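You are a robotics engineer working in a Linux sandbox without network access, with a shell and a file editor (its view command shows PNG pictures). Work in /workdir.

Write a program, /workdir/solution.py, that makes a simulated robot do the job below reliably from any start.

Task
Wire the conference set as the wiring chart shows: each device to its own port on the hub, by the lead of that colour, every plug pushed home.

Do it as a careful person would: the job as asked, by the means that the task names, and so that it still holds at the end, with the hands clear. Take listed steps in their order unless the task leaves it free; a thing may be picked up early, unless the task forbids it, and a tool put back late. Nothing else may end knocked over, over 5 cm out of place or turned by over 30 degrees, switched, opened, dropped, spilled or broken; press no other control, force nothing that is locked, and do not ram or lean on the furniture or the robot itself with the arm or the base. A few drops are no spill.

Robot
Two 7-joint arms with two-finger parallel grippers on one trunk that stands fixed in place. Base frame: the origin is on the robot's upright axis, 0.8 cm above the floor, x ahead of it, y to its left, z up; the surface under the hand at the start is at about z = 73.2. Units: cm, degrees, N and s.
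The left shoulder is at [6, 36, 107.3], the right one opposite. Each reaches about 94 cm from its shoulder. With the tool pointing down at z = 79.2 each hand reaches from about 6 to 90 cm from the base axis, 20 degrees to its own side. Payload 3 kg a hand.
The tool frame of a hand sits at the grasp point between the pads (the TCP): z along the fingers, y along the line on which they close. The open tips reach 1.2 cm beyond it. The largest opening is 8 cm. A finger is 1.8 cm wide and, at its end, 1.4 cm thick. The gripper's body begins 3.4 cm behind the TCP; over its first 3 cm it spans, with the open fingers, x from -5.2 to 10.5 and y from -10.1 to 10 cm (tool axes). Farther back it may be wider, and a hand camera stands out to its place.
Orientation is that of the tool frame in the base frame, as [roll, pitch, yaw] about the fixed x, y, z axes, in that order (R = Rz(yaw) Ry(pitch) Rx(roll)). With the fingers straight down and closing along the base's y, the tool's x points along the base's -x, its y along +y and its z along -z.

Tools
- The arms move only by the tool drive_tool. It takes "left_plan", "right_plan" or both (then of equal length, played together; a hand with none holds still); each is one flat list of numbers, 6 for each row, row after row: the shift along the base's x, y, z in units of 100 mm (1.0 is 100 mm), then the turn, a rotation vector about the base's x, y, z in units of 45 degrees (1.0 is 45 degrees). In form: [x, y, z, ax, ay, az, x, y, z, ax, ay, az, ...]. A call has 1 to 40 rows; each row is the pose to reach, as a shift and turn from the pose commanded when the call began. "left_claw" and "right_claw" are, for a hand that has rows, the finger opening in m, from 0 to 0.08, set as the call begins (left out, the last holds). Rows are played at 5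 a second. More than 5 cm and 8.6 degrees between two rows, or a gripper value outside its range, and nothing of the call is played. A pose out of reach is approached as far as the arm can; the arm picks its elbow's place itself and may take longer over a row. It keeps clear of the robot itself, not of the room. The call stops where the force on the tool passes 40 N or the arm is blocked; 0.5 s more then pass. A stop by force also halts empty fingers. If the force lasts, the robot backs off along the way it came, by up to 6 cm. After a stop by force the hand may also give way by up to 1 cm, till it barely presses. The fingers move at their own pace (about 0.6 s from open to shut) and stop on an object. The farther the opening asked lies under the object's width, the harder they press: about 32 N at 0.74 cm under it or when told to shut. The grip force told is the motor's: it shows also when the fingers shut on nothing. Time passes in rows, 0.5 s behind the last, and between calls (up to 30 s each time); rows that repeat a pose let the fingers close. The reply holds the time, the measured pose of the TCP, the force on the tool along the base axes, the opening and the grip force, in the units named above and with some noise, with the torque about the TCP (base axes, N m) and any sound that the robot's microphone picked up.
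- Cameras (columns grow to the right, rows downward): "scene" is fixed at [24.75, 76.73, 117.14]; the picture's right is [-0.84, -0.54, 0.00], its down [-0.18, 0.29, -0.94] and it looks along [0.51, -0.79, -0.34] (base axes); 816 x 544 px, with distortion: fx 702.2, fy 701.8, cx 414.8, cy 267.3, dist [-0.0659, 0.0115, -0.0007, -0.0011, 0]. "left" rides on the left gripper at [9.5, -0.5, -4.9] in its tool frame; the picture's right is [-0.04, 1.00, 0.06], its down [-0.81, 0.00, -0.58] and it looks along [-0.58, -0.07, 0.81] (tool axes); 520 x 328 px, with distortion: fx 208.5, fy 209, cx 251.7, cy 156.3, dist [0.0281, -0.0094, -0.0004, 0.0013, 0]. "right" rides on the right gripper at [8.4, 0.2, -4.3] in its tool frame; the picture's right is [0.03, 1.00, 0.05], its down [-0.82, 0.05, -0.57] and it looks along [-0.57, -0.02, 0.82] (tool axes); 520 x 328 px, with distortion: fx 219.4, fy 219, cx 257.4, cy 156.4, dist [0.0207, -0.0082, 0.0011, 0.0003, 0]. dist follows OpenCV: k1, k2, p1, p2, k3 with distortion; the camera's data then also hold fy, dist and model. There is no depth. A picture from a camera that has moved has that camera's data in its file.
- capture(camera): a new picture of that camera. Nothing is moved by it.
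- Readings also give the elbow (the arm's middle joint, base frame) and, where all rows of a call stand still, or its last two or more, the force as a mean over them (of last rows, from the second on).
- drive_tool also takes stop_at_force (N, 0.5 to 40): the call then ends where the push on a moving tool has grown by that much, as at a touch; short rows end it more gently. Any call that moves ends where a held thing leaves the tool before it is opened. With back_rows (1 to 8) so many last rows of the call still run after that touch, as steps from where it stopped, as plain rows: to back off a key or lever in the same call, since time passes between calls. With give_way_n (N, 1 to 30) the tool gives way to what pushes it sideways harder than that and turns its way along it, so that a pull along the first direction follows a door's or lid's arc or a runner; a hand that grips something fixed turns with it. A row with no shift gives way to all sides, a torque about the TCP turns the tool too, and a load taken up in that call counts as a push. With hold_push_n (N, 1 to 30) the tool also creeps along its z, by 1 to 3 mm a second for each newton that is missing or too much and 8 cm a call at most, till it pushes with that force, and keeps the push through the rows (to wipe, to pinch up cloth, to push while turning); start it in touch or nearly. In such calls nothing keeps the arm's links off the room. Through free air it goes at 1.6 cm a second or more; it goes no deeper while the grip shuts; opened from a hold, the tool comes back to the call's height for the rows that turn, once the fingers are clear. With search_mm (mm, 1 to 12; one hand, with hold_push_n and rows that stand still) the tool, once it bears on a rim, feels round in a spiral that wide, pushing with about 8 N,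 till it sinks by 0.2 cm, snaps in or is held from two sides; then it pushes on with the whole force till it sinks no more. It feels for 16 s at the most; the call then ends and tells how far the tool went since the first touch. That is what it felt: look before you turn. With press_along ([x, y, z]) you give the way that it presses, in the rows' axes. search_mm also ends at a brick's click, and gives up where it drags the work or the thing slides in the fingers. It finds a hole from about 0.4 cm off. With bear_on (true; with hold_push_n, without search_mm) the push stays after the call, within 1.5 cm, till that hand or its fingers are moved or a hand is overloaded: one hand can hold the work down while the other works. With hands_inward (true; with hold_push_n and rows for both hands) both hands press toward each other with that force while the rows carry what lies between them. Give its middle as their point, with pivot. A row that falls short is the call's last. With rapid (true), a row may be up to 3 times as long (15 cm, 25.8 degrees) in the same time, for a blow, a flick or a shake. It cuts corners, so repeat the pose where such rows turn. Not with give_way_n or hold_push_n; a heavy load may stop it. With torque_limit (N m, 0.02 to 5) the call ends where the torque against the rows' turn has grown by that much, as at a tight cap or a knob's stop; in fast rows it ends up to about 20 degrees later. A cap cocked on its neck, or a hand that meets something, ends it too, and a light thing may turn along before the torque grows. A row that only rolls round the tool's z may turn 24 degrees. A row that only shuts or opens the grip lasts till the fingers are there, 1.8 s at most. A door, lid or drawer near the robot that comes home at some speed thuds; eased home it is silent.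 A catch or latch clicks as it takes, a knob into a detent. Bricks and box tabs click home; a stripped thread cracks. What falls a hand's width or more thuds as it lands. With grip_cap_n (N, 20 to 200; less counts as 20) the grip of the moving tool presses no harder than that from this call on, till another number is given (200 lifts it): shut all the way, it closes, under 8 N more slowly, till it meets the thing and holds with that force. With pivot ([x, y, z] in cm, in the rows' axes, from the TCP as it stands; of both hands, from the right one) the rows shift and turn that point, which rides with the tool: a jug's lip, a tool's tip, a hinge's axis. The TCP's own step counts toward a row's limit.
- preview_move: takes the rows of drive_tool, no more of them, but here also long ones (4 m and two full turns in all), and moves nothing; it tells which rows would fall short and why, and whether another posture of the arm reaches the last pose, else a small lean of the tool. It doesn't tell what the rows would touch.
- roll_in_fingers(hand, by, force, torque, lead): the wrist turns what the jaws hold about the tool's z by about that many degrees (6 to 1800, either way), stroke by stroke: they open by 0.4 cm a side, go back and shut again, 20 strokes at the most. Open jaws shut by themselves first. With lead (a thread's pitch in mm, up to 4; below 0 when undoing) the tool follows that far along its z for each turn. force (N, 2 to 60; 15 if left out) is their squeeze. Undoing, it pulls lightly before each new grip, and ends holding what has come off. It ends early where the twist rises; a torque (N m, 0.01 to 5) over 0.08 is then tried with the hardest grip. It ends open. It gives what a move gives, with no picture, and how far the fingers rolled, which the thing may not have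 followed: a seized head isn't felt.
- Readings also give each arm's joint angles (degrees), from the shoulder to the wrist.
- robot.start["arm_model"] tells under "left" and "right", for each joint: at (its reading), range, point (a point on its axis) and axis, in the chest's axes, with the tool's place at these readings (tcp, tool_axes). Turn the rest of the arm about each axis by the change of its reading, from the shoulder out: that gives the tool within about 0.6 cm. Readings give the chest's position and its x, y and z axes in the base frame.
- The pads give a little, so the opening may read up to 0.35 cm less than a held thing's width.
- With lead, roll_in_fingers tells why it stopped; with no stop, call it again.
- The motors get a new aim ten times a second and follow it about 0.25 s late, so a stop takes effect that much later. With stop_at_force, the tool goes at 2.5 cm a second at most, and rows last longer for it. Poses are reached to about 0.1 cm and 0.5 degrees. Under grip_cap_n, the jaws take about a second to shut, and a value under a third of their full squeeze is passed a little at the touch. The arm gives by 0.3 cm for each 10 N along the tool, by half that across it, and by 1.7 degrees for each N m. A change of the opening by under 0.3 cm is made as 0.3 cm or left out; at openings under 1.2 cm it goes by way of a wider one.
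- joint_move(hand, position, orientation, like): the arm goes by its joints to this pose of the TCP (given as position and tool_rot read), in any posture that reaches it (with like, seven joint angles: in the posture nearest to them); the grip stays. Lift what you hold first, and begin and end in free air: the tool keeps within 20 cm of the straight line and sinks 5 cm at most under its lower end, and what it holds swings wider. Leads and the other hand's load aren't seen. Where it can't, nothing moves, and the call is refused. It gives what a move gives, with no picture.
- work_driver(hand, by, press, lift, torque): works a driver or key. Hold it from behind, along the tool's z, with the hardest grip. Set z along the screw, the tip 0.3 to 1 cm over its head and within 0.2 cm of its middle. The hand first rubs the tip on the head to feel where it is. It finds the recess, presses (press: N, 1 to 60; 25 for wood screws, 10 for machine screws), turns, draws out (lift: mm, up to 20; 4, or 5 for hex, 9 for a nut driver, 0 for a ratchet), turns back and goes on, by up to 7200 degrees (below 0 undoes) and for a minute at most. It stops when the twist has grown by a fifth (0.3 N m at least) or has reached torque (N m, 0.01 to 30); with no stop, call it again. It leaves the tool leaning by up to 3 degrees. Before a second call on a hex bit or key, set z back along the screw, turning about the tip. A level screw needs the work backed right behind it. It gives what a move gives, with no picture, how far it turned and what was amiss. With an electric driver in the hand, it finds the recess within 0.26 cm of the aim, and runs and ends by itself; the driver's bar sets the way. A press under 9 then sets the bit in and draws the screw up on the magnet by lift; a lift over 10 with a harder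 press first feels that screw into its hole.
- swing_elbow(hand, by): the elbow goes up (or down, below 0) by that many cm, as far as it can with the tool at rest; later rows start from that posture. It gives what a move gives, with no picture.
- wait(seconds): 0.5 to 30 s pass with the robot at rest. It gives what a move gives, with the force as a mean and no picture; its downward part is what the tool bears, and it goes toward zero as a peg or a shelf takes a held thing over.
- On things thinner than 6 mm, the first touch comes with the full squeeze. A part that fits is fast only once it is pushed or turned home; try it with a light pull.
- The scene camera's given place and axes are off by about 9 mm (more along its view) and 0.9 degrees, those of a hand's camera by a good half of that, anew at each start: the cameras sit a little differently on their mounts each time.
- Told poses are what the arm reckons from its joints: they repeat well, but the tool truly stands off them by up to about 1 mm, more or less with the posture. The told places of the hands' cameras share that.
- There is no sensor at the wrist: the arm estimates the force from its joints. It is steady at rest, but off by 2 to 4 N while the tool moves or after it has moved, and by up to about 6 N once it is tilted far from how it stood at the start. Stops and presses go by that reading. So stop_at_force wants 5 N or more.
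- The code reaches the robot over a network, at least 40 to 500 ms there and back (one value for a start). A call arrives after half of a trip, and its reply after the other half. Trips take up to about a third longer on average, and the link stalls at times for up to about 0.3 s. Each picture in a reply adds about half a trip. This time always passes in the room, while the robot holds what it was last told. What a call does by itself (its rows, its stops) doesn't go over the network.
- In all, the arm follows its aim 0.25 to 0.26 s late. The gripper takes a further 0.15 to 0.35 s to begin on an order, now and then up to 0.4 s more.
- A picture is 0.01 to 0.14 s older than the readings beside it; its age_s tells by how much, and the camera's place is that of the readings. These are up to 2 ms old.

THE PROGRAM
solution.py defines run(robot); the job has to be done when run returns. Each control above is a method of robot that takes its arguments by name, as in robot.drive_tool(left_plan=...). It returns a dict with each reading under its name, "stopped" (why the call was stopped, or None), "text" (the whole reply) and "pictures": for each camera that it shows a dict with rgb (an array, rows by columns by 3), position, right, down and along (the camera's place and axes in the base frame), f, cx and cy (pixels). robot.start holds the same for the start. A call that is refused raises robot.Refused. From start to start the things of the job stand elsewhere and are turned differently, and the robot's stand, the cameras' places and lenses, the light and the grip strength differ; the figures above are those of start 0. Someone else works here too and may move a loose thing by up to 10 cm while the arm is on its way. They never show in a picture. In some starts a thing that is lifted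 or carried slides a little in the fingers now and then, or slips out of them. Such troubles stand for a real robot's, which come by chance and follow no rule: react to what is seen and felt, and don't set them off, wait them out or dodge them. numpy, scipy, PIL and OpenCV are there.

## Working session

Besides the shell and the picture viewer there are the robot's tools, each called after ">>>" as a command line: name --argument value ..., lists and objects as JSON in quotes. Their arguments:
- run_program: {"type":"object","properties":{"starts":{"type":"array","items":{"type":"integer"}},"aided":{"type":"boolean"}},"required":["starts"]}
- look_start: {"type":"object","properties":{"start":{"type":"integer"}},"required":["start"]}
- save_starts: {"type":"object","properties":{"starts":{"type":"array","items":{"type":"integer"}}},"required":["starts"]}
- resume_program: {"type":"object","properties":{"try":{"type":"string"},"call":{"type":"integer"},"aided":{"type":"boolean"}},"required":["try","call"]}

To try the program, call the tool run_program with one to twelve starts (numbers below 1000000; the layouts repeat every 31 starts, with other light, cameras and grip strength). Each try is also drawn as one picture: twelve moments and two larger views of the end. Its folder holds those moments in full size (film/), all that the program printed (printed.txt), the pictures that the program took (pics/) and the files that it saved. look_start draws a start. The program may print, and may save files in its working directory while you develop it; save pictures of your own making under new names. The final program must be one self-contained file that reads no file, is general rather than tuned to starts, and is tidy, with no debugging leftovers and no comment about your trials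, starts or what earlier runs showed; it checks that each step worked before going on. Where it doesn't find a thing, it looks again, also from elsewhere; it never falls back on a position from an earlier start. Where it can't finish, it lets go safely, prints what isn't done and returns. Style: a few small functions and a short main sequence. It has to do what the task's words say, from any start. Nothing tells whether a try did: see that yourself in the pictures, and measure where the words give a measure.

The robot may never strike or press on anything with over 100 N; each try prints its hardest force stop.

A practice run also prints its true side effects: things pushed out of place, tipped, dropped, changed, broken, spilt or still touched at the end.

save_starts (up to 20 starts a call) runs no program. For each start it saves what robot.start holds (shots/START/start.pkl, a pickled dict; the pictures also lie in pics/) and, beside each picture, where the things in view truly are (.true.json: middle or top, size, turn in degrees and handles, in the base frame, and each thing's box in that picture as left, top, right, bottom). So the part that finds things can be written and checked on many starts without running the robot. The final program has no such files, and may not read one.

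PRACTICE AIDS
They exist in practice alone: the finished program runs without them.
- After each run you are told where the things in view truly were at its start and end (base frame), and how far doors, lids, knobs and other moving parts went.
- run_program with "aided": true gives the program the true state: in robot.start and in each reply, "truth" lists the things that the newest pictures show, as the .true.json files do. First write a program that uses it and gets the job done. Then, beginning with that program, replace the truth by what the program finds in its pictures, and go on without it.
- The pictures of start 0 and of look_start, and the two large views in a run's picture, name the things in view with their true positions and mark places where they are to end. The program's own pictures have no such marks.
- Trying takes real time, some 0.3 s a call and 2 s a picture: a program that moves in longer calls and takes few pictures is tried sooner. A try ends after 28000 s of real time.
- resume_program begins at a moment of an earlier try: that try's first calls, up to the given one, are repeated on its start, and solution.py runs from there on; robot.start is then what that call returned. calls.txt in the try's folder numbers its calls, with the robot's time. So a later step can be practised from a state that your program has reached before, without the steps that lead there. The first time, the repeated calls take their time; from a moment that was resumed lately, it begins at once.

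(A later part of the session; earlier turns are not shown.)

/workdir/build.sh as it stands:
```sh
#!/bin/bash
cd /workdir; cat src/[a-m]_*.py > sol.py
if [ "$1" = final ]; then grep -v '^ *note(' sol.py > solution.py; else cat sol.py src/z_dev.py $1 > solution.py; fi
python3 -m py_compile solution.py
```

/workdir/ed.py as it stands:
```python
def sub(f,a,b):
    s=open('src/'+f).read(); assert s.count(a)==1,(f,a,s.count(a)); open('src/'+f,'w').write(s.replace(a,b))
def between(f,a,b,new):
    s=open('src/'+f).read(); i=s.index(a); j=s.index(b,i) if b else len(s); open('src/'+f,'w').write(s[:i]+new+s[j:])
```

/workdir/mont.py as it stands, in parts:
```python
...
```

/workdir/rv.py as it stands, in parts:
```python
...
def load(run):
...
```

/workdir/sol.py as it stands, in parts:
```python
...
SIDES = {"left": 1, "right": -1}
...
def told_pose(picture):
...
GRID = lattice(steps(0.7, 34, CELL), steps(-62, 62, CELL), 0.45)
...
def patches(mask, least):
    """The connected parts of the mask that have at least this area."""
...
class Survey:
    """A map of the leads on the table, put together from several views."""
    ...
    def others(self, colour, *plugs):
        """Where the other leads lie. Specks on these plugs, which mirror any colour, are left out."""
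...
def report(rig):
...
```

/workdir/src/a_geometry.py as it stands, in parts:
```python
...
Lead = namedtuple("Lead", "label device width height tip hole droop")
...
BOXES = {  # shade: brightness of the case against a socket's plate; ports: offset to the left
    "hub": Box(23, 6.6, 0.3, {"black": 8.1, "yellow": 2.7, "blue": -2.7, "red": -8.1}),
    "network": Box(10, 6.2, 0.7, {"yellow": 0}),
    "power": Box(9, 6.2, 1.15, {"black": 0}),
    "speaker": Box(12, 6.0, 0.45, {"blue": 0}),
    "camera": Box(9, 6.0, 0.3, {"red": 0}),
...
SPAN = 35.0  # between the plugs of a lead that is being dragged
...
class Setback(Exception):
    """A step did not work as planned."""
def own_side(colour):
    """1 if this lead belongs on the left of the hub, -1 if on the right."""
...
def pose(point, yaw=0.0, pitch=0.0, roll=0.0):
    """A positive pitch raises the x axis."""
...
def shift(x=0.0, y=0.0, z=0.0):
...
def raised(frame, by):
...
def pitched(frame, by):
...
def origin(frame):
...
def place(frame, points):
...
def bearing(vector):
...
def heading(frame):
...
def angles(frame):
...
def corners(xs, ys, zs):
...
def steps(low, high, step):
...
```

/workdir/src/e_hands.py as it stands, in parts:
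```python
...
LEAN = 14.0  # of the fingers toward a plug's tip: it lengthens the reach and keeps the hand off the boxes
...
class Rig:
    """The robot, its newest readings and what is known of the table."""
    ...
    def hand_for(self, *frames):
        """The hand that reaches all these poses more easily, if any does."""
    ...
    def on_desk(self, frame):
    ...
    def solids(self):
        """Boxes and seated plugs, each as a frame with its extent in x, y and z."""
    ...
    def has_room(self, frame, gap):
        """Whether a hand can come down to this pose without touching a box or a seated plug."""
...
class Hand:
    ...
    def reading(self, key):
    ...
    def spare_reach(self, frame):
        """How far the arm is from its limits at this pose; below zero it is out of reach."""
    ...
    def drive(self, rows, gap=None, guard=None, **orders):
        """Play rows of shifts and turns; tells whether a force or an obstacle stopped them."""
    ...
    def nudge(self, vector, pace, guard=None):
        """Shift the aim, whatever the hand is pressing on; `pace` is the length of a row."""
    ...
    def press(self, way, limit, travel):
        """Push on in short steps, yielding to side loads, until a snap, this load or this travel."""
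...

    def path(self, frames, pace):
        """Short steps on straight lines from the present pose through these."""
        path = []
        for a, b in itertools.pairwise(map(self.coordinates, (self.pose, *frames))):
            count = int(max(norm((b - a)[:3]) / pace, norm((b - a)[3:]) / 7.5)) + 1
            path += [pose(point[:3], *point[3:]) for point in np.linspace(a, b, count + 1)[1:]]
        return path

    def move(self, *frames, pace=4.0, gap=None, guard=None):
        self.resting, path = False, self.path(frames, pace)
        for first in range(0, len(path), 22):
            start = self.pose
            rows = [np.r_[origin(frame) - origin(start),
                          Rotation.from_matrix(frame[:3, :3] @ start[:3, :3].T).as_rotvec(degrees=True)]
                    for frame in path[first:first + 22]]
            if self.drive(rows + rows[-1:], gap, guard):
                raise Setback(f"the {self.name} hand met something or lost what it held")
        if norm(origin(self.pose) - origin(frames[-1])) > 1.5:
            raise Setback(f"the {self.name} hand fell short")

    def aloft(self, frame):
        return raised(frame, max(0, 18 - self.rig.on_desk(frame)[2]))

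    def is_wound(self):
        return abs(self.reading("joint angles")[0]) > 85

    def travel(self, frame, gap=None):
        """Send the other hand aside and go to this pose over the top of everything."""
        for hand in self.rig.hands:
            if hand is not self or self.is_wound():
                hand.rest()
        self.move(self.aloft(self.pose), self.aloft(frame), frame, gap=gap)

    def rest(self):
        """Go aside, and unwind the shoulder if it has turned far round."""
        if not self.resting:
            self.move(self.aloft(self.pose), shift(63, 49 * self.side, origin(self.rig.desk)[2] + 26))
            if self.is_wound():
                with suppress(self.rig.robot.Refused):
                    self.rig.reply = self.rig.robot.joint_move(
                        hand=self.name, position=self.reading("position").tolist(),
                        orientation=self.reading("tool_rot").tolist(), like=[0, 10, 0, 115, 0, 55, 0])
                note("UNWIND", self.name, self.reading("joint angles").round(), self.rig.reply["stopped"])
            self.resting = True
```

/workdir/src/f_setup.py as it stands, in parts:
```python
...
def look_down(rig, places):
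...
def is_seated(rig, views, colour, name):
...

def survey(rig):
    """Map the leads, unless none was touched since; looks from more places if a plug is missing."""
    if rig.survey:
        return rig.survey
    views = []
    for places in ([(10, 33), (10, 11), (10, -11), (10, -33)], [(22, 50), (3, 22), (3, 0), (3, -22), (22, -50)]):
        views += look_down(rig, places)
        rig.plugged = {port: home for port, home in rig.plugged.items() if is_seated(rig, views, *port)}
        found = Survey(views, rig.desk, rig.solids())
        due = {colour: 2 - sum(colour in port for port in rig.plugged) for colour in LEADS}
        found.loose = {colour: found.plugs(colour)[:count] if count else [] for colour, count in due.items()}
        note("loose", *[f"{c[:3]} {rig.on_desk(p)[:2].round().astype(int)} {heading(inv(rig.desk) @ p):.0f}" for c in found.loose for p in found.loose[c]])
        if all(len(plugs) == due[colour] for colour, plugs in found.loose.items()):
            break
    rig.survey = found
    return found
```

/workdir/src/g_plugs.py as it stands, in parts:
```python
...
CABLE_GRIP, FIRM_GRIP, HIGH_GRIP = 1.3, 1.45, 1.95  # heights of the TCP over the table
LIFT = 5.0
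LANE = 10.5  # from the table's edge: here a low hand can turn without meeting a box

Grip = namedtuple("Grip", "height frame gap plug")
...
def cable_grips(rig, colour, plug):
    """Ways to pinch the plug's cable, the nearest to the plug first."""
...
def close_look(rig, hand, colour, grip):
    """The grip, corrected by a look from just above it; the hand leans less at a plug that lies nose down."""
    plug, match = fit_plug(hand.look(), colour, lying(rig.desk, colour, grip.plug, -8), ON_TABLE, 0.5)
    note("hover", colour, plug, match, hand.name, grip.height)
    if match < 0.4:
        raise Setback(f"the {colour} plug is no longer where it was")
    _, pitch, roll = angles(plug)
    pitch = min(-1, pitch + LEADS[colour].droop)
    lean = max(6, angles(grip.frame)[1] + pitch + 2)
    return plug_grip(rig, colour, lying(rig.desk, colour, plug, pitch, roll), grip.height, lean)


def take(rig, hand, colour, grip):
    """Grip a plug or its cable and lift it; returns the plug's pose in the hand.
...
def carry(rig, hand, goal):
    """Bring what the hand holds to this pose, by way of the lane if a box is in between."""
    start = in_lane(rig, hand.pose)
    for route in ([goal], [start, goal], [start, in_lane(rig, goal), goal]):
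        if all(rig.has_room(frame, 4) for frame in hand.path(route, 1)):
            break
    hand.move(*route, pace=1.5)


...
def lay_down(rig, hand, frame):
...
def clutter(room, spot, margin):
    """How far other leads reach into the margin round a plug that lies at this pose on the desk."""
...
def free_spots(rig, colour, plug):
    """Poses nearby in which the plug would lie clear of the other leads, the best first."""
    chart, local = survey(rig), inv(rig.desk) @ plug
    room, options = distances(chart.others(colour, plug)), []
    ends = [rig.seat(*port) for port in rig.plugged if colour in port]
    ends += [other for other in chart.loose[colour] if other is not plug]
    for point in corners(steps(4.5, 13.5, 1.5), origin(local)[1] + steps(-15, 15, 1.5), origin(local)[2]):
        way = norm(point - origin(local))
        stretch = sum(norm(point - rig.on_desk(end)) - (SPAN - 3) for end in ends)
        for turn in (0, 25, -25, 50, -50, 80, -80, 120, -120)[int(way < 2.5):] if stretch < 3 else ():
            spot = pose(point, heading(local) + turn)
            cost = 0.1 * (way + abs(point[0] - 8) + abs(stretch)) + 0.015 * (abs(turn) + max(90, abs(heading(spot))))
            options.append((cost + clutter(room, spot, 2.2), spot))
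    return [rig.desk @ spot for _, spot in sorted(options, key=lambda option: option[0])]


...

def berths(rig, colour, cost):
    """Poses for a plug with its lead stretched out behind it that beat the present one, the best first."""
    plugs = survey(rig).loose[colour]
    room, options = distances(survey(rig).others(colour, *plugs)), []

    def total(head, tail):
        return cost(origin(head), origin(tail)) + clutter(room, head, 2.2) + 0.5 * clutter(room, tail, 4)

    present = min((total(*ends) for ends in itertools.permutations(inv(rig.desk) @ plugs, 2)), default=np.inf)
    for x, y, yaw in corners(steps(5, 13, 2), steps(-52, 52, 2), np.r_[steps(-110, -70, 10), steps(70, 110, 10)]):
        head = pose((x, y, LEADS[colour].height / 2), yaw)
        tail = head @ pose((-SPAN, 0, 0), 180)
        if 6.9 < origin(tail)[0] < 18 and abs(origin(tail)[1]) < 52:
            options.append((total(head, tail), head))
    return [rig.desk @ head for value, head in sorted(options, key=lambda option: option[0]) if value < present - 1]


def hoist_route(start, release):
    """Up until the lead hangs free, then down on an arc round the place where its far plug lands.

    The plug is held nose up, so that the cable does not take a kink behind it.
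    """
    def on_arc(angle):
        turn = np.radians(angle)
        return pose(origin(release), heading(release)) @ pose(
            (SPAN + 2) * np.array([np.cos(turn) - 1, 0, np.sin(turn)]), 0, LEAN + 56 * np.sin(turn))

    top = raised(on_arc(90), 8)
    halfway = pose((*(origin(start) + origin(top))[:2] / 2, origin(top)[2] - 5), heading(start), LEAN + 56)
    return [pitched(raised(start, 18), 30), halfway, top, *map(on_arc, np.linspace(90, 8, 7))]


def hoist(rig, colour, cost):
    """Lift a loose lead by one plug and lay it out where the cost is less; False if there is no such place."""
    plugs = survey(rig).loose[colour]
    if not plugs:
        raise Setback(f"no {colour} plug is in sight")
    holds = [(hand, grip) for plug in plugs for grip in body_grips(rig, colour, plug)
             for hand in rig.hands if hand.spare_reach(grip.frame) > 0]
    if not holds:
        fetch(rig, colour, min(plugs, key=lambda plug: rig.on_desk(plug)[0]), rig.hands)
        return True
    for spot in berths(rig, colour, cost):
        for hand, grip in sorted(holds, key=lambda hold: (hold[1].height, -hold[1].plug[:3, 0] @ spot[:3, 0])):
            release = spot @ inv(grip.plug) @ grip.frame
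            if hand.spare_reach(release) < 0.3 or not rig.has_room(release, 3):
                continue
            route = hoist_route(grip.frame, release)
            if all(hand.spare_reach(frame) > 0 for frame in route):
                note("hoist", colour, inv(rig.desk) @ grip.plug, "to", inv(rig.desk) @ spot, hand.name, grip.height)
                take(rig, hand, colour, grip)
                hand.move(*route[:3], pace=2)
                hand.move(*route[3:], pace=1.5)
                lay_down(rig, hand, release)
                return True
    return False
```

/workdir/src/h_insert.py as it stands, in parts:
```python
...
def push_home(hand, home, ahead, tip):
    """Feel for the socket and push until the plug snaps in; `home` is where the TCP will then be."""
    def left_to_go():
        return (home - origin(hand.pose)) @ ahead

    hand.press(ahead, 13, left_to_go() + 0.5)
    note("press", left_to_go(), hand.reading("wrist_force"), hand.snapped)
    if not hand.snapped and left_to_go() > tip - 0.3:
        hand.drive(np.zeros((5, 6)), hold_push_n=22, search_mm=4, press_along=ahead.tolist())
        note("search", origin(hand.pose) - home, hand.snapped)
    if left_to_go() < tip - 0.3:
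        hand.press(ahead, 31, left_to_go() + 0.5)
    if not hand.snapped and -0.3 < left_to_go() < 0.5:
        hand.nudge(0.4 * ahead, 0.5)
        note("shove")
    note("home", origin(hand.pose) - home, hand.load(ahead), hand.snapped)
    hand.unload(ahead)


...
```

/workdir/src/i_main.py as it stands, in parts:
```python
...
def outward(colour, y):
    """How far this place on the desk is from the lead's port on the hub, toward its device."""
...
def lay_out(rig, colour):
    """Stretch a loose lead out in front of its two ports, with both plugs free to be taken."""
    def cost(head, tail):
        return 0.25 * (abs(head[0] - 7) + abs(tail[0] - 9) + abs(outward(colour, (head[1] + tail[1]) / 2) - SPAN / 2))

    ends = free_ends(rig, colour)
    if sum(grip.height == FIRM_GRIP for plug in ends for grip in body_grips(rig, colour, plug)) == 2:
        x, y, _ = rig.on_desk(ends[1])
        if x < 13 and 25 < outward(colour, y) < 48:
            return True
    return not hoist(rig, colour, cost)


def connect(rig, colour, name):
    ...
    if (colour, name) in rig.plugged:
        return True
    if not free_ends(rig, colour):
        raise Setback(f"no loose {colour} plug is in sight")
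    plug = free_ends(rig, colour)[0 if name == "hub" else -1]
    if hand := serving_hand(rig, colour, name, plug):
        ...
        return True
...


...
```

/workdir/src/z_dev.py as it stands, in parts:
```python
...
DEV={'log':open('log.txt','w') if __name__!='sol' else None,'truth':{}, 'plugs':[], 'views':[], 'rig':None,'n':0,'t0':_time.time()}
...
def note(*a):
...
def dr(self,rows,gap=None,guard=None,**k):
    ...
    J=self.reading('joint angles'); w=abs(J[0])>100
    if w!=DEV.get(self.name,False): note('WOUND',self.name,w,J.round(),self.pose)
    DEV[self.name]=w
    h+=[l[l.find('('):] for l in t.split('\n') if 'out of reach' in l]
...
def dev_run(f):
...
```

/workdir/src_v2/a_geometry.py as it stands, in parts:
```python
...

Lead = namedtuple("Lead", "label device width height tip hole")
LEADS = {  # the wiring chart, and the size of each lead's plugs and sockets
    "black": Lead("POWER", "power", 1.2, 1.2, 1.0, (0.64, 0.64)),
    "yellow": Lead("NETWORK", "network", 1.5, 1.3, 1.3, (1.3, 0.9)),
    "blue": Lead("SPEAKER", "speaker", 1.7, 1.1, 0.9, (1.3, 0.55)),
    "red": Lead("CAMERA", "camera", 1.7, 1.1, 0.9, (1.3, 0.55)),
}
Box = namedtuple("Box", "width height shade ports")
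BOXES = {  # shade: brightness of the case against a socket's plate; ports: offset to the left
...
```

```bash
cd /workdir && python3 - <<'E'
from ed import *
between('a_geometry.py','Lead = ','Box = ','''Lead = namedtuple("Lead", "label device width height tip hole")
LEADS = {  # the wiring chart, and the size of each lead's plugs and sockets
    "black": Lead("POWER", "power", 1.2, 1.2, 1.0, (0.64, 0.64)),
    "yellow": Lead("NETWORK", "network", 1.5, 1.3, 1.3, (1.3, 0.9)),
    "blue": Lead("SPEAKER", "speaker", 1.7, 1.1, 0.9, (1.3, 0.55)),
    "red": Lead("CAMERA", "camera", 1.7, 1.1, 0.9, (1.3, 0.55)),
}
''')
sub('g_plugs.py','''    pitch = min(-1, pitch + LEADS[colour].droop)
    lean = max(6, angles(grip.frame)[1] + pitch + 2)
''','''    pitch = min(-1.5, pitch + 6)  # its shadow makes a plug seem to dip
    lean = max(6, angles(grip.frame)[1] + pitch + 1.5)
''')
between('g_plugs.py','def hoist_route(','def hoist(','''def hoist_route(hand, start, release):
    """Up until the lead hangs free, then down on an arc round the place where its far plug lands.

    As far as the wrist allows, the plug is held nose up, so that the cable takes no kink behind it.
    """
    def on_arc(angle):
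        return pose(origin(release), heading(release)) @ pose(
            ((SPAN + 2) * (np.cos(angle) - 1), 0, (SPAN + 2) * np.sin(angle)), 0, LEAN)

    def nose_up(frame):
        across = np.sin(np.radians(heading(frame) - bearing(origin(frame) - hand.shoulder)))
        return pitched(frame, NOSE * across ** 2 * np.clip((origin(frame) - origin(start))[2] / 28 - 0.2, 0, 1))

    top = raised(on_arc(1.55), 8.5)
    halfway = pose((*(origin(start) + origin(top))[:2] / 2, origin(top)[2] - 5), heading(start), LEAN)
    return map(nose_up, hand.path([raised(start, LIFT), raised(start, 14), halfway, top,
                                   *map(on_arc, np.linspace(1.55, 0.14, 7))], 1.7))


''')
sub('g_plugs.py','LIFT = 5.0\n','LIFT = 5.0\nNOSE = 50\n')
sub('g_plugs.py','''            route = hoist_route(grip.frame, release)
            if all(hand.spare_reach(frame) > 0 for frame in route):
''','''            if all(hand.spare_reach(frame) > 0 for frame in hoist_route(hand, grip.frame, release)):
''')
sub('g_plugs.py','''                hand.move(*route[:3], pace=2)
                hand.move(*route[3:], pace=1.5)
''','''                hand.move(*hoist_route(hand, grip.frame, release))
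''')
sub('g_plugs.py','hand.path(route, 1)','hand.path([hand.pose, *route], 1)')
between('e_hands.py','    def path(','    def aloft(','''    def path(self, frames, pace):
        """Short steps on straight lines from the first of these poses through the others."""
        for a, b in itertools.pairwise(map(self.coordinates, frames)):
            count = int(max(norm((b - a)[:3]) / pace, norm((b - a)[3:]) / 7.5)) + 1
            yield from (pose(point[:3], *point[3:]) for point in np.linspace(a, b, count + 1)[1:])

    def move(self, *frames, pace=4.0, gap=None, guard=None):
        self.resting, path = False, list(self.path([self.pose, *frames], pace))
        for first in range(0, len(path), 22):
            start = self.pose
            rows = [np.r_[origin(frame) - origin(start),
                          Rotation.from_matrix(frame[:3, :3] @ start[:3, :3].T).as_rotvec(degrees=True)]
                    for frame in self.path([start, *path[first:first + 22]], 4.5)]
            if self.drive(rows + rows[-1:], gap, guard):
                raise Setback(f"the {self.name} hand met something or lost what it held")
        if norm(origin(self.pose) - origin(frames[-1])) > 1.5:
            raise Setback(f"the {self.name} hand fell short")

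''')
sub('e_hands.py','''            self.move(self.aloft(self.pose), shift(63, 49 * self.side, origin(self.rig.desk)[2] + 26))
''','''            _, y, z = origin(self.rig.desk)
            self.move(self.aloft(self.pose), shift(61, self.side * max(49, 50 + self.side * y), z + 26))
''')
E
cat > x5.py <<'E'

def run(robot):
    global NOSE
    rig=Rig(robot); rng=np.random.default_rng(1); import re
    rig.desk=shift(52,0,74)
    for h in rig.hands: h.move(shift(58,h.side*66,104))
    R=[]
    for hand in rig.hands:
      hand.move(shift(63,hand.side*35,98)); n=0
      while n<110:
        x0,y0,yaw=[(48,22,12),(50,18,4),(53,-5,-10),(57,12,9),(51,-2,0),(55,5,-10)][rng.integers(6)]
        D=pose((x0,y0,74),yaw)
        a=D@pose((rng.uniform(5,16),rng.uniform(-48,48),1.45),rng.choice((-90,90))+rng.uniform(-25,25),LEAN)
        b=D@pose((rng.uniform(5,13),rng.uniform(-45,45),1.45),rng.choice((-90,90))+rng.uniform(-20,20),LEAN)
        t=place(inv(D)@b,(-36,0,9))
        if not(6.9<t[0]<18 and abs(t[1])<52) or min(hand.spare_reach(a),hand.spare_reach(b))<0: continue
        for NOSE in (50,25):
            route=list(hoist_route(hand,a,b))
            if min(map(hand.spare_reach,route))<0:
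                if NOSE==50: break
                continue
            n+=NOSE==50
            lead=list(hand.path([hand.pose,raised(a,17),a],4))
            fr=[lead[i] for i in np.linspace(0,len(lead)-1,6).astype(int)]+[route[i] for i in np.linspace(0,len(route)-1,33).astype(int)]+[b]
            s=hand.pose
            rows=[np.r_[origin(f)-origin(s),Rotation.from_matrix(f[:3,:3]@s[:3,:3].T).as_rotvec(degrees=True)] for f in fr]
            try: txt=robot.preview_move(**{hand.name+'_plan':(np.array(rows)/(10,10,10,45,45,45)).ravel().tolist()})['text']
            except robot.Refused as e: txt='REF '+str(e)
            R.append((hand.name,NOSE,fr,txt))
      hand.move(shift(58,hand.side*66,104))
    _pk.dump(R,open('prev.pkl','wb'))
    hand=rig.hands[1]
    hand.move(shift(75,-40,110)); 
    hand.nudge(np.array([16.,0,0]),4); print(rig.reply['text'][:700],hand.pose[:3,3])
    hand.nudge(np.array([-4.,0,0]),4); print(hand.pose[:3,3])
E
./build.sh x5.py
```

```text
(no output)
```

>>> run_program --starts '[0]' --aided true

```text
start 0: the program ran to its end; ended at 215 s after 447 calls; force stops 0; side effects: none; picture: runs/019_start0/film.png
truly, at the start (base frame, cm): yellow lead middle [71.4, -23.1, 73.4]; yellow plug middle [71.8, -5.3, 73.8], turned -8.0 degrees; yellow plug middle [66.9, -40.2, 73.8], turned 172.0 degrees; black lead middle [70.2, 13.5, 73.4]; black plug middle [68.8, 31.1, 73.8], turned -2.0 degrees; black plug middle [67.4, -3.9, 73.8], turned 178.0 degrees; red lead middle [80.1, 24.3, 73.4]; red plug middle [81.0, 41.9, 73.7], turned -8.0 degrees; red plug middle [76.0, 7.3, 73.7], turned 172.0 degrees; blue lead middle [58.3, -14.2, 73.4]; blue plug middle [60.1, 3.3, 73.7], turned -13.0 degrees; blue plug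 middle [52.4, -30.8, 73.7], turned 167.0 degrees; network box middle [88.6, 19.1, 76.3], turned -96.0 degrees; conference hub middle [84.0, 0.9, 76.5], turned -101.0 degrees; power unit middle [89.5, 34.6, 76.3], turned -98.0 degrees; camera stand middle [79.3, -33.6, 80.4], turned -113.0 degrees
truly, at the end (base frame, cm): yellow lead middle [71.4, -23.1, 73.4]; yellow plug middle [71.8, -5.3, 73.8], turned -8.0 degrees; yellow plug middle [66.9, -40.2, 73.8], turned 172.0 degrees; black lead middle [70.2, 13.5, 73.4]; black plug middle [68.8, 31.1, 73.8], turned -2.0 degrees; black plug middle [67.4, -3.9, 73.8], turned 178.0 degrees; red lead middle [80.1, 24.3, 73.4]; red plug middle [81.0, 41.9, 73.7], turned -8.0 degrees; red plug middle [76.0, 7.3, 73.7], turned 172.0 degrees; blue lead middle [58.3, -14.2, 73.4]; blue plug middle [60.1, 3.3, 73.7], turned -13.0 degrees; blue plug middle [52.4, -30.8, 73.7], turned 167.0 degrees; camera stand middle [79.3, -33.6, 80.4], turned -113.0 degrees; speakerphone middle [82.4, -19.5, 76.2], turned -98.0 degrees; desk calendar middle [101.7, -58.3, 79.7], turned -134.0 degrees
time: 213.0
left_position: [57.96, 66.03, 103.95]
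left_tool_rot: [-179.9, 0.0, -179.8]
left_wrist_force: [1.6, -0.8, -2.0]
left_torque: [0.01, 0.19, -0.08]
left_finger_gap: 8.0
left_gripper_force: 0.0
left_joint angles: [-15.5, 10.9, -15.4, 109.6, 3.5, 59.9, -32.1]
left_elbow: [18.68, 41.79, 136.79]
right_position: [82.73, -40.01, 110.05]
right_tool_rot: [-180.0, 0.0, 180.0]
right_wrist_force: [-2.6, 0.2, -2.1]
right_torque: [-0.02, -0.34, 0.06]
right_finger_gap: 8.0
right_gripper_force: 0.1
right_joint angles: [-1.1, 56.2, -6.3, 27.3, 5.3, 96.7, -4.1]
right_elbow: [36.8, -37.5, 118.1]
right hand out of reach, approached as far as the arm can: row 3 (row 3: the arm is stretched; short by 1.9 [ 82.73 -40.01 110.05]
[ 78.7  -40.01 110.06]
```

```bash
cd /workdir && cat > c10.py <<'E'
from rv import *
import re,collections
R=pickle.load(open('runs/019_start0/prev.pkl','rb'))
print(len(R)); print(collections.Counter(re.sub(r'[\d.]+','N',r[3])[:70] for r in R).most_common(6))
for nose in (50,25):
    Q=[r for r in R if r[1]==nose]; bad=[r for r in Q if 'short by' in r[3]]
    print(nose,len(Q),len(bad))
    for h,_,fr,t in bad[:22]:
        m=re.findall(r'row (\d+): ([^;(]*).*?short by ([\d.]+) cm and ([\d.]+)',t); k=int(m[0][0])-1
        print('  ',h,origin(fr[5])[:2].round(),round(heading(fr[5])),'->',origin(fr[-1])[:2].round(),round(heading(fr[-1])),m[0],len(m),origin(fr[k]).round(),angles(fr[k])[:2].round())
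print(bad[0][3][:600])
E
python3 c10.py
```

```text
438
[('every row is in reach', 421), ('left hand would fall short: row N (row N: joint N, N at its end (N is ', 4), ('right hand would fall short: row N, N (row N: joint N, N at its end (N', 4), ('left hand would fall short: row N, N (row N: joint N, N at its end (N ', 2), ('left hand would fall short: row N, N, N, N (row N: joint N at its end ', 2), ('right hand would fall short: row N (row N: joint N, N at its end (N is', 2)]
50 220 12
   left [53. 48.] 109 -> [ 62. -24.] -91 ('35', 'joint 1 at its end ', '4.1', '4.0') 1 [ 62. -17.  97.] [-91.  29.]
   left [59. 37.] 87 -> [ 62. -10.] -100 ('39', 'joint 1, 2 at its end ', '1.2', '1.0') 1 [ 62. -10.  81.] [-100.   14.]
   left [63. 14.] 89 -> [ 59. -11.] -93 ('40', 'joint 1, 2 at its end ', '1.8', '0.0') 1 [ 59. -11.  75.] [-93.  14.]
   left [67. 29.] 107 -> [66. -7.] -83 ('40', 'joint 1, 2 at its end ', '0.7', '0.0') 1 [66. -7. 75.] [-83.  14.]
   left [62. 61.] 110 -> [72. -5.] -75 ('39', 'joint 1, 2 at its end ', '1.2', '1.0') 1 [72. -4. 81.] [-75.  14.]
   left [54. 22.] 94 -> [ 67. -13.] -78 ('37', 'joint 1 at its end ', '1.5', '1.0') 1 [ 67. -10.  89.] [-78.  20.]
   right [ 61. -19.] -93 -> [63.  9.] 79 ('40', 'joint 1, 2 at its end ', '3.5', '0.0') 1 [63.  9. 75.] [79. 14.]
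   right [ 58. -22.] -99 -> [59. 12.] 101 ('39', 'joint 1, 2 at its end ', '1.7', '2.0') 1 [59. 12. 81.] [101.  14.]
   right [ 52. -53.] -93 -> [68.  8.] 76 ('39', 'joint 1, 2 at its end ', '3.3', '2.0') 1 [68.  8. 81.] [76. 14.]
   right [ 66. -17.] -86 -> [61. 11.] 92 ('39', 'joint 1, 2 at its end ', '2.0', '2.0') 1 [61. 11. 81.] [92. 14.]
   right [61. -4.] -82 -> [58. 15.] 99 ('38', 'joint 1 at its end ', '2.2', '3.0') 1 [59. 14. 85.] [99. 19.]
   right [ 57. -18.] -87 -> [65. 19.] 89 ('35', 'joint 1 at its end ', '1.1', '1.0') 1 [65. 13. 95.] [89. 28.]
25 218 5
   left [63. 14.] 89 -> [ 59. -11.] -93 ('40', 'joint 1, 2 at its end ', '1.8', '0.0') 1 [ 59. -11.  75.] [-93.  14.]
   left [67. 29.] 107 -> [66. -7.] -83 ('40', 'joint 1, 2 at its end ', '0.7', '0.0') 1 [66. -7. 75.] [-83.  14.]
   left [54. 22.] 94 -> [ 67. -13.] -78 ('37', 'joint 1 at its end ', '3.3', '1.0') 1 [ 67. -10.  89.] [-78.  17.]
   right [ 61. -19.] -93 -> [63.  9.] 79 ('40', 'joint 1, 2 at its end ', '3.5', '0.0') 1 [63.  9. 75.] [79. 14.]
   right [ 58. -22.] -99 -> [59. 12.] 101 ('39', 'joint 1, 2 at its end ', '2.2', '1.0') 1 [59. 12. 81.] [101.  14.]
left hand would fall short: row 40 (row 40: joint 1, 2 at its end (1 is at the shoulder); short by 1.8 cm and 0.0 degrees; another posture of the arm reaches the last pose)
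```

```bash
cd /workdir && python3 - <<'E'
from ed import *
between('e_hands.py','    def is_wound(',None,'''    def is_wound(self):
        return abs(self.reading("joint angles")[2]) > 75

    def unwind(self):
        """Bring a shoulder that has turned far round back to its easy posture; needs free air."""
        if self.is_wound():
            note("unwind", self.name, self.reading("joint angles").round())
            with suppress(self.rig.robot.Refused):
                self.rig.reply = self.rig.robot.joint_move(
                    hand=self.name, position=self.reading("position").tolist(),
                    orientation=self.reading("tool_rot").tolist(), like=[0, 10, 0, 115, 0, 55, 0])
            note("unwound", self.reading("joint angles").round(), self.rig.reply["stopped"])

    def travel(self, frame, gap=None):
        """Send the other hand aside and go to this pose over the top of everything."""
        for hand in self.rig.hands:
            if hand is not self or self.is_wound():
                hand.rest()
        self.move(self.aloft(self.pose), self.aloft(frame), frame, gap=gap)

    def rest(self):
        if not self.resting:
            _, y, z = origin(self.rig.desk)
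            self.move(self.aloft(self.pose), shift(61, self.side * max(49, 50 + self.side * y), z + 26))
            self.unwind()
            self.resting = True
''')
sub('g_plugs.py','NOSE = 50\n','')
sub('g_plugs.py','NOSE * across','45 * across')
sub('g_plugs.py','''    return map(nose_up, hand.path([raised(start, LIFT), raised(start, 14), halfway, top,
                                   *map(on_arc, np.linspace(1.55, 0.14, 7))], 1.7))
''','''    up, down = [raised(start, LIFT), raised(start, 14), halfway, top], [top, *map(on_arc, np.linspace(1.55, 0.14, 7))]
    return [map(nose_up, hand.path(frames, 1.7)) for frames in (up, down)]
''')
sub('g_plugs.py','''            if all(hand.spare_reach(frame) > 0 for frame in hoist_route(hand, grip.frame, release)):
''','''            if all(hand.spare_reach(frame) > 0 for leg in hoist_route(hand, grip.frame, release)[::-1] for frame in leg):
''')
sub('g_plugs.py','''                hand.move(*hoist_route(hand, grip.frame, release))
''','''                up, down = hoist_route(hand, grip.frame, release)
                hand.move(*up)
                hand.unwind()
                hand.move(*down)
''')
sub('g_plugs.py','''        return cost(origin(head), origin(tail)) + clutter(room, head, 2.2) + 0.5 * clutter(room, tail, 4)
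''','''        slack = max(0, SPAN - 6 - norm(origin(head - tail)))
        return cost(origin(head), origin(tail)) + clutter(room, head, 2.2) + 0.5 * (clutter(room, tail, 4) + slack)
''')
sub('g_plugs.py','corners(steps(4.5, 13.5, 1.5)','corners(steps(5.5, 14.5, 1.5)')
sub('g_plugs.py','''def berths(''','''def haul_in(rig, colour):
    """Draw a cable that hangs over the table's edge a hand's width back onto it."""
    edge = GRID[:5][patches(survey(rig).masks[colour], 2.5)[:5]]
    for grip in cable_grips(rig, colour, rig.desk @ pose(edge[0] - (3, 0, 0), 180)) if len(edge) else ():
        release = shift(*11 * rig.desk[:3, 0]) @ grip.frame
        if (hand := rig.hand_for(grip.frame, release)) and rig.has_room(release, 3):
            note("haul", colour, inv(rig.desk) @ grip.frame, hand.name)
            take(rig, hand, colour, grip)
            lay_down(rig, hand, release)
            return
    raise Setback(f"no loose {colour} plug is in sight")


def berths(''')
sub('g_plugs.py','''    if not plugs:
        raise Setback(f"no {colour} plug is in sight")
''','''    if not plugs:
        haul_in(rig, colour)
        return True
''')
sub('i_main.py','''        raise Setback(f"no loose {colour} plug is in sight")
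''','''        haul_in(rig, colour)
        return False
''')
sub('i_main.py','''        if x < 13 and 25 < outward(colour, y) < 48:''','''        if 3.5 < x < 13 and 25 < outward(colour, y) < 48 and norm(origin(ends[1] - ends[0])) > SPAN - 8:''')
sub('i_main.py','tries=5','tries=6')
sub('h_insert.py','hand.press(ahead, 13,','hand.press(ahead, 18,')
between('f_setup.py','def survey(',None,'''def survey(rig):
    """Map the leads, unless none was touched since; looks from more places if a plug is missing."""
    def due(colour):
        return 2 - sum(colour in port for port in rig.plugged)

    views = []
    for places in () if rig.survey else ([(10, 33), (10, 11), (10, -11), (10, -33)],
                                         [(22, 50), (3, 22), (3, 0), (3, -22), (22, -50)]):
        views += look_down(rig, places)
        rig.survey = Survey(views, rig.desk, rig.solids())
        plugs = {colour: rig.survey.plugs(colour) for colour in LEADS}
        for (colour, name), home in list(rig.plugged.items()):
            if (len(plugs[colour]) > due(colour) or not home) and not is_seated(rig, views, colour, name):
                del rig.plugged[colour, name]
        rig.survey.loose = {colour: plugs[colour][:due(colour)] for colour in LEADS}
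        note("loose", *[f"{c[:3]} {rig.on_desk(p)[:2].round().astype(int)} {heading(inv(rig.desk) @ p):.0f}" for c in plugs for p in plugs[c]])
        if all(len(plugs[colour]) >= due(colour) for colour in LEADS):
            break
    return rig.survey

''')
s=open('src/z_dev.py').read()
s=s.replace("    if w!=DEV.get(self.name,False): note('WOUND',self.name,w,J.round(),self.pose)\n","")
open('src/z_dev.py','w').write(s)
E
grep -n "^1[0-9][0-9][0-9] \| 13[5-7][0-9]\." runs/018_start39/calls.txt | tail -22 | head -12; cat x4.py | head -30; python3 - <<'E'
import pickle
V,M=pickle.load(open('/workdir/runs/018_start39/views.pkl','rb'))
m=[m for m in M if m[0]==128][0]
pickle.dump((m,{v[0]:v[3] for v in V[:128]}),open('/workdir/tmp/state.pkl','wb')); print(m[4])
E
```

```text
705:705 1350.4 s drive_tool
706:706 1352.2 s drive_tool
707:707 1358.6 s drive_tool
708:708 1359.8 s drive_tool
709:709 1360.1 s capture
710:710 1363.2 s drive_tool
711:711 1366.8 s drive_tool
712:712 1367.1 s capture
713:713 1369.9 s drive_tool
714:714 1370.2 s capture
715:715 1372.9 s drive_tool
716:716 1373.2 s capture
def tr(rig,colour):
    out=[]
    for t in DEV['plugs']:
        if colour in t['name']:
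            out.append('(%.0f %.0f yaw %.0f h %.1f)'%(*place(inv(rig.desk),t['centre'])[:2],(t['yaw']+90-heading(rig.desk)+180)%360-180,t['foot_top_z'][1]-t['foot_top_z'][0]))
    return ' '.join(out)
def _x(robot):
    rig=Rig(robot); locate_everything(rig); ch=survey(rig)
    for side,hand in zip((1,-1),rig.hands):
        c=[(rig.on_desk(p)[0],colour,p) for colour in ch.loose for p in ch.loose[colour] if side*rig.on_desk(p)[1]>20 and is_grippable(rig,colour,p)]
        if not c: continue
        _,colour,plug=min(c,key=lambda a:a[0])
        if colour=='black': continue
        far=[p for p in ch.loose[colour] if p is not plug][0]
        take(rig,hand,colour,plug,plug_grip(rig,colour,plug)); rig.survey=ch
        h=bearing(origin(plug)-origin(far)); F=pose(origin(far@shift(2)),h)
        for pitch in (14,14,14,45,45,45,65,65,65):
            arc=[F@pose((37*np.cos(np.radians(a)),0,38*np.sin(np.radians(a))),0,min(pitch,a+5)) for a in (10,25,40,55,70,85)]
            top=F@pose((3*np.cos(np.radians(pitch)),0,47),0,pitch)
            try:
                hand.move(*arc,top,pace=2.5); robot.wait(seconds=2); robot.capture(camera='scene')
                hand.move(*arc[::-1],pace=1.5)
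            except Setback as e: note('fail',e); continue
            o=rig.hands[0] if side<0 else rig.hands[1]
            o.move(rig.desk@pose((8,-side*8,24),0,-10)); o.look(); note('lay',colour,pitch,tr(rig,colour),'aim',rig.on_desk(far)[:2]); o.rest()
        lay_down(rig,hand,hand.taken_at)
    print(''.join(l for l in open('log.txt') if ' lay' in l or 'fail' in l or 'EVENT' in l))
run=dev_run(_x)
{('black', 'hub'), ('blue', 'hub'), ('yellow', 'hub'), ('blue', 'speaker'), ('black', 'power'), ('yellow', 'network'), ('red', 'hub')}
```

```bash
cd /workdir && cat > mkres.py <<'E'
# mkres.py run viewnumber 'code'  -> x6.py
import pickle,sys,base64
from sol import *
V,M=pickle.load(open(f'/workdir/runs/{sys.argv[1]}/views.pkl','rb')); n=int(sys.argv[2])
m=[m for m in M if m[0]<=n][-1]
st=dict(desk=m[2].tolist(),boxes={k:v.tolist() for k,v in m[3].items()},plugged={p:True for p in m[4]},
  mount={v[0]:v[3].tolist() for v in V[:n]},told={v[0]:(inv(v[2])@told_pose(v[1])).tolist() for v in V[:n]})
open('x6.py','w').write(f'''
ST={st!r}
def _x(robot):
    robot.start['pictures']={{n:robot.capture(camera=n)['pictures'][n] for n in SIDES}}
    rig=Rig(robot); rig.desk=np.array(ST['desk']); rig.boxes={{k:np.array(v) for k,v in ST['boxes'].items()}}; rig.plugged=ST['plugged']
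    for h in rig.hands: h.mount=np.array(ST['mount'][h.name]); h.told_mount=np.array(ST['told'][h.name])
    {sys.argv[3]}
    for h in rig.hands: h.rest()
    report(rig)
run=dev_run(_x)
''')
E
./build.sh && python3 mkres.py 018_start39 128 'wire(rig,"red")' && ./build.sh x6.py
```

```text
(no output)
```

>>> resume_program --try "018_start39" --call 709 --aided true

```text
start 39: the program ran to its end; ended at 1784 s after 191 calls; force stops 1, the hardest at 40 N; side effects: none; picture: runs/020_start39/film.png
truly, at the start (base frame, cm): yellow lead middle [79.0, -7.7, 73.8]; yellow plug middle [73.3, 9.1, 74.2], turned 12.0 degrees; yellow plug middle [80.7, -25.4, 74.2], turned -168.0 degrees; black lead middle [71.2, 49.9, 73.8]; black plug middle [76.8, 66.6, 74.1], turned -9.0 degrees; black plug middle [71.1, 32.1, 74.1], turned 171.0 degrees; red lead middle [71.4, 41.8, 73.9]; red plug middle [64.5, 58.6, 74.1], turned 11.0 degrees; red plug middle [70.8, 24.3, 74.1], turned -169.0 degrees; blue lead middle [70.1, -5.9, 73.8]; blue plug middle [65.2, 11.0, 74.1], turned 9.0 degrees; blue plug middle [70.9, -23.4, 74.1], turned -171.0 degrees; network box middle [84.5, 40.4, 76.6], turned -73.0 degrees
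truly, at the end (base frame, cm): yellow lead middle [71.0, 29.1, 75.2]; yellow plug middle [81.3, 21.1, 76.9], turned -82.0 degrees; yellow plug middle [78.3, 39.5, 76.9], turned -80.0 degrees; black lead middle [70.4, 38.6, 75.3]; black plug middle [76.0, 53.0, 76.9], turned -82.0 degrees; black plug middle [80.2, 26.4, 76.9], turned -83.0 degrees; red lead middle [66.1, 6.5, 73.3]; red plug middle [58.1, 2.7, 60.8], turned 164.0 degrees; red plug middle [82.8, 10.4, 76.9], turned -82.0 degrees; blue lead middle [74.2, 5.7, 75.1]; blue plug middle [82.0, 15.7, 76.9], turned -82.0 degrees; blue plug middle [84.7, -1.4, 76.9], turned -80.0 degrees; power unit middle [82.9, 54.1, 76.6], turned -81.0 degrees; network box middle [85.1, 40.7, 76.6], turned -81.0 degrees
not done: the red lead is not plugged into the camera box
```

```bash
cd /workdir && ./sm.sh 020_start39 | head -30; python3 mont.py tmp/a.png 2 0.8 runs/018_start39/map1{7,8}.png runs/020_start39/map0{2,4,6}.png; ls runs/020_start39/film | head -20 | tr '\n' ' '
```

```text
1379 #4 loose
1402 #9 loose
1402 #9 haul red <1.58 -12.25 1.30|5.8 8.0 0.0> left gap 0.27
1452 #13 loose
1475 #18 loose
1475 #18 haul red <1.73 -12.08 1.30|2.2 8.0 0.0> left gap 0.31
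1521 #22 loose
1544 #27 loose
1544 #27 haul red <1.60 -11.75 1.30|-0.0 8.0 0.0> left gap 0.27
1590 #31 loose
1613 #36 loose
1613 #36 haul red <1.60 -11.45 1.30|0.0 8.0 0.0> left gap 0.31
1658 #40 loose
1681 #45 loose
1681 #45 haul red <1.60 -11.30 1.30|-0.0 8.0 0.0> left gap 0.31
1728 #49 loose
1751 #54 loose
1751 #54 haul red <1.60 -11.30 1.30|-0.0 8.0 0.0> left gap 0.31
00_0s.png 01_48s.png 02_101s.png 03_159s.png 04_251s.png 05_390s.png 06_634s.png 07_785s.png 08_975s.png 09_1205s.png 10_1490s.png 11_1784s.png 
```

View /workdir/tmp/a.png

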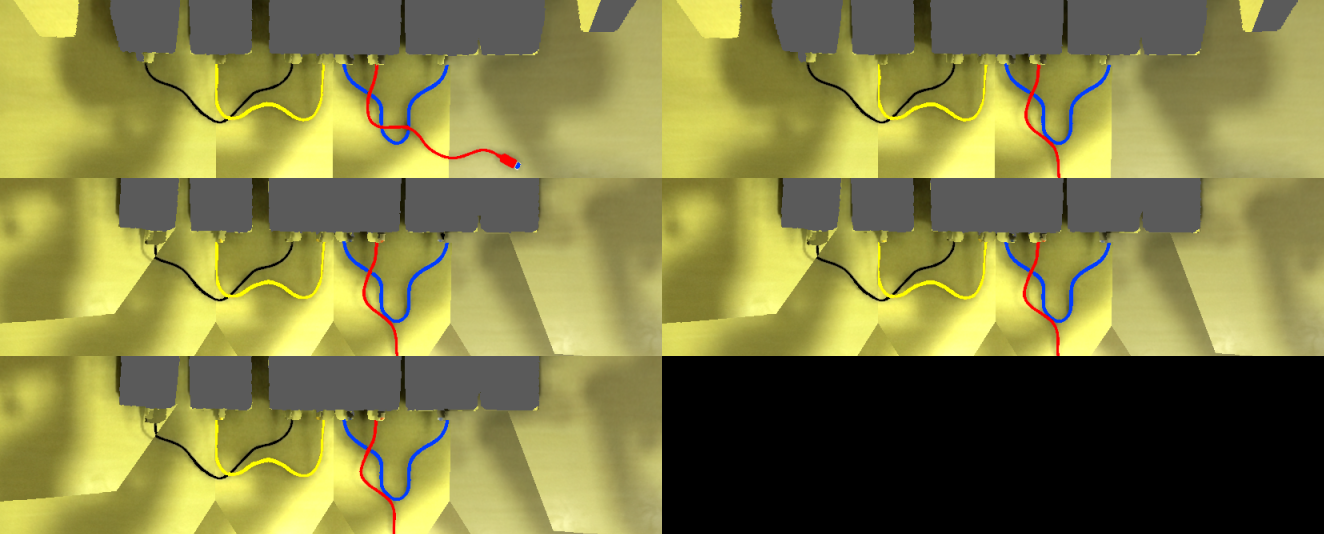

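```bash
cd /workdir && python3 - <<'E'
from ed import *
between('g_plugs.py','def haul_in(','def berths(','''def haul_in(rig, colour):
    """Lift a cable that hangs over the table's edge and land its plug on the table."""
    edge, side = GRID[:5][patches(survey(rig).masks[colour], 2.5)[:5]], own_side(colour)
    for grip in cable_grips(rig, colour, rig.desk @ pose(edge[0] - (3, 0, 0), 180)) if len(edge) else ():
        top, release = (rig.desk @ pose((x, BOXES["hub"].ports[colour] + side * y, z), -75 * side, 8)
                        for x, y, z in ((13.5, 8, 21), (12, 3, 2)))
        if hand := rig.hand_for(grip.frame, top, release):
            note("haul", colour, inv(rig.desk) @ grip.frame, hand.name)
            take(rig, hand, colour, grip)
            hand.move(top, pace=1)
            lay_down(rig, hand, release)
            return
    raise Setback(f"no loose {colour} plug is in sight")


''')
sub('g_plugs.py','''    if not plugs:
        haul_in(rig, colour)
        return True
''','''    if not plugs:
        raise Setback(f"no {colour} plug is in sight")
''')
sub('g_plugs.py','corners(steps(5.5, 14.5, 1.5)','corners(steps(5.5, 16, 1.5)')
sub('g_plugs.py','''            cost = 0.1 * (way + abs(point[0] - 8) + abs(stretch)) + 0.015 * (abs(turn) + max(90, abs(heading(spot))))
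''','''            brink = max(0, 8.5 + abs(turn) / 15 - point[0])  # a plug that was turned springs back
            cost = 0.1 * (way + abs(stretch)) + 0.5 * brink + 0.015 * (abs(turn) + max(90, abs(heading(spot))))
''')
E
./build.sh x6.py
```

```text
(no output)
```

>>> resume_program --try "018_start39" --call 709 --aided true

```text
start 39: the program ran to its end; ended at 1854 s after 240 calls; force stops 1, the hardest at 92 N; side effects: none; picture: runs/021_start39/film.png
truly, at the start (base frame, cm): yellow lead middle [79.0, -7.7, 73.8]; yellow plug middle [73.3, 9.1, 74.2], turned 12.0 degrees; yellow plug middle [80.7, -25.4, 74.2], turned -168.0 degrees; black lead middle [71.2, 49.9, 73.8]; black plug middle [76.8, 66.6, 74.1], turned -9.0 degrees; black plug middle [71.1, 32.1, 74.1], turned 171.0 degrees; red lead middle [71.4, 41.8, 73.9]; red plug middle [64.5, 58.6, 74.1], turned 11.0 degrees; red plug middle [70.8, 24.3, 74.1], turned -169.0 degrees; blue lead middle [70.1, -5.9, 73.8]; blue plug middle [65.2, 11.0, 74.1], turned 9.0 degrees; blue plug middle [70.9, -23.4, 74.1], turned -171.0 degrees; network box middle [84.5, 40.4, 76.6], turned -73.0 degrees
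truly, at the end (base frame, cm): yellow lead middle [71.0, 29.1, 75.2]; yellow plug middle [81.3, 21.1, 76.9], turned -82.0 degrees; yellow plug middle [78.3, 39.5, 76.9], turned -80.0 degrees; black lead middle [70.4, 38.6, 75.3]; black plug middle [76.0, 53.0, 76.9], turned -82.0 degrees; black plug middle [80.2, 26.4, 76.9], turned -83.0 degrees; red lead middle [67.5, 1.3, 75.5]; red plug middle [65.1, -10.0, 75.7], turned -139.0 degrees; red plug middle [82.8, 10.3, 76.9], turned -79.0 degrees; blue lead middle [74.2, 5.8, 75.0]; blue plug middle [82.0, 15.7, 76.9], turned -82.0 degrees; blue plug middle [84.7, -1.4, 76.9], turned -80.0 degrees; power unit middle [82.9, 54.1, 76.6], turned -81.0 degrees; network box middle [85.1, 40.7, 76.6], turned -81.0 degrees
setback: the red plug missed its socket in the camera box
setback: the red plug missed its socket in the camera box
setback: the red plug missed its socket in the camera box
setback: the red plug missed its socket in the camera box
not done: the red lead is not plugged into the camera box
```

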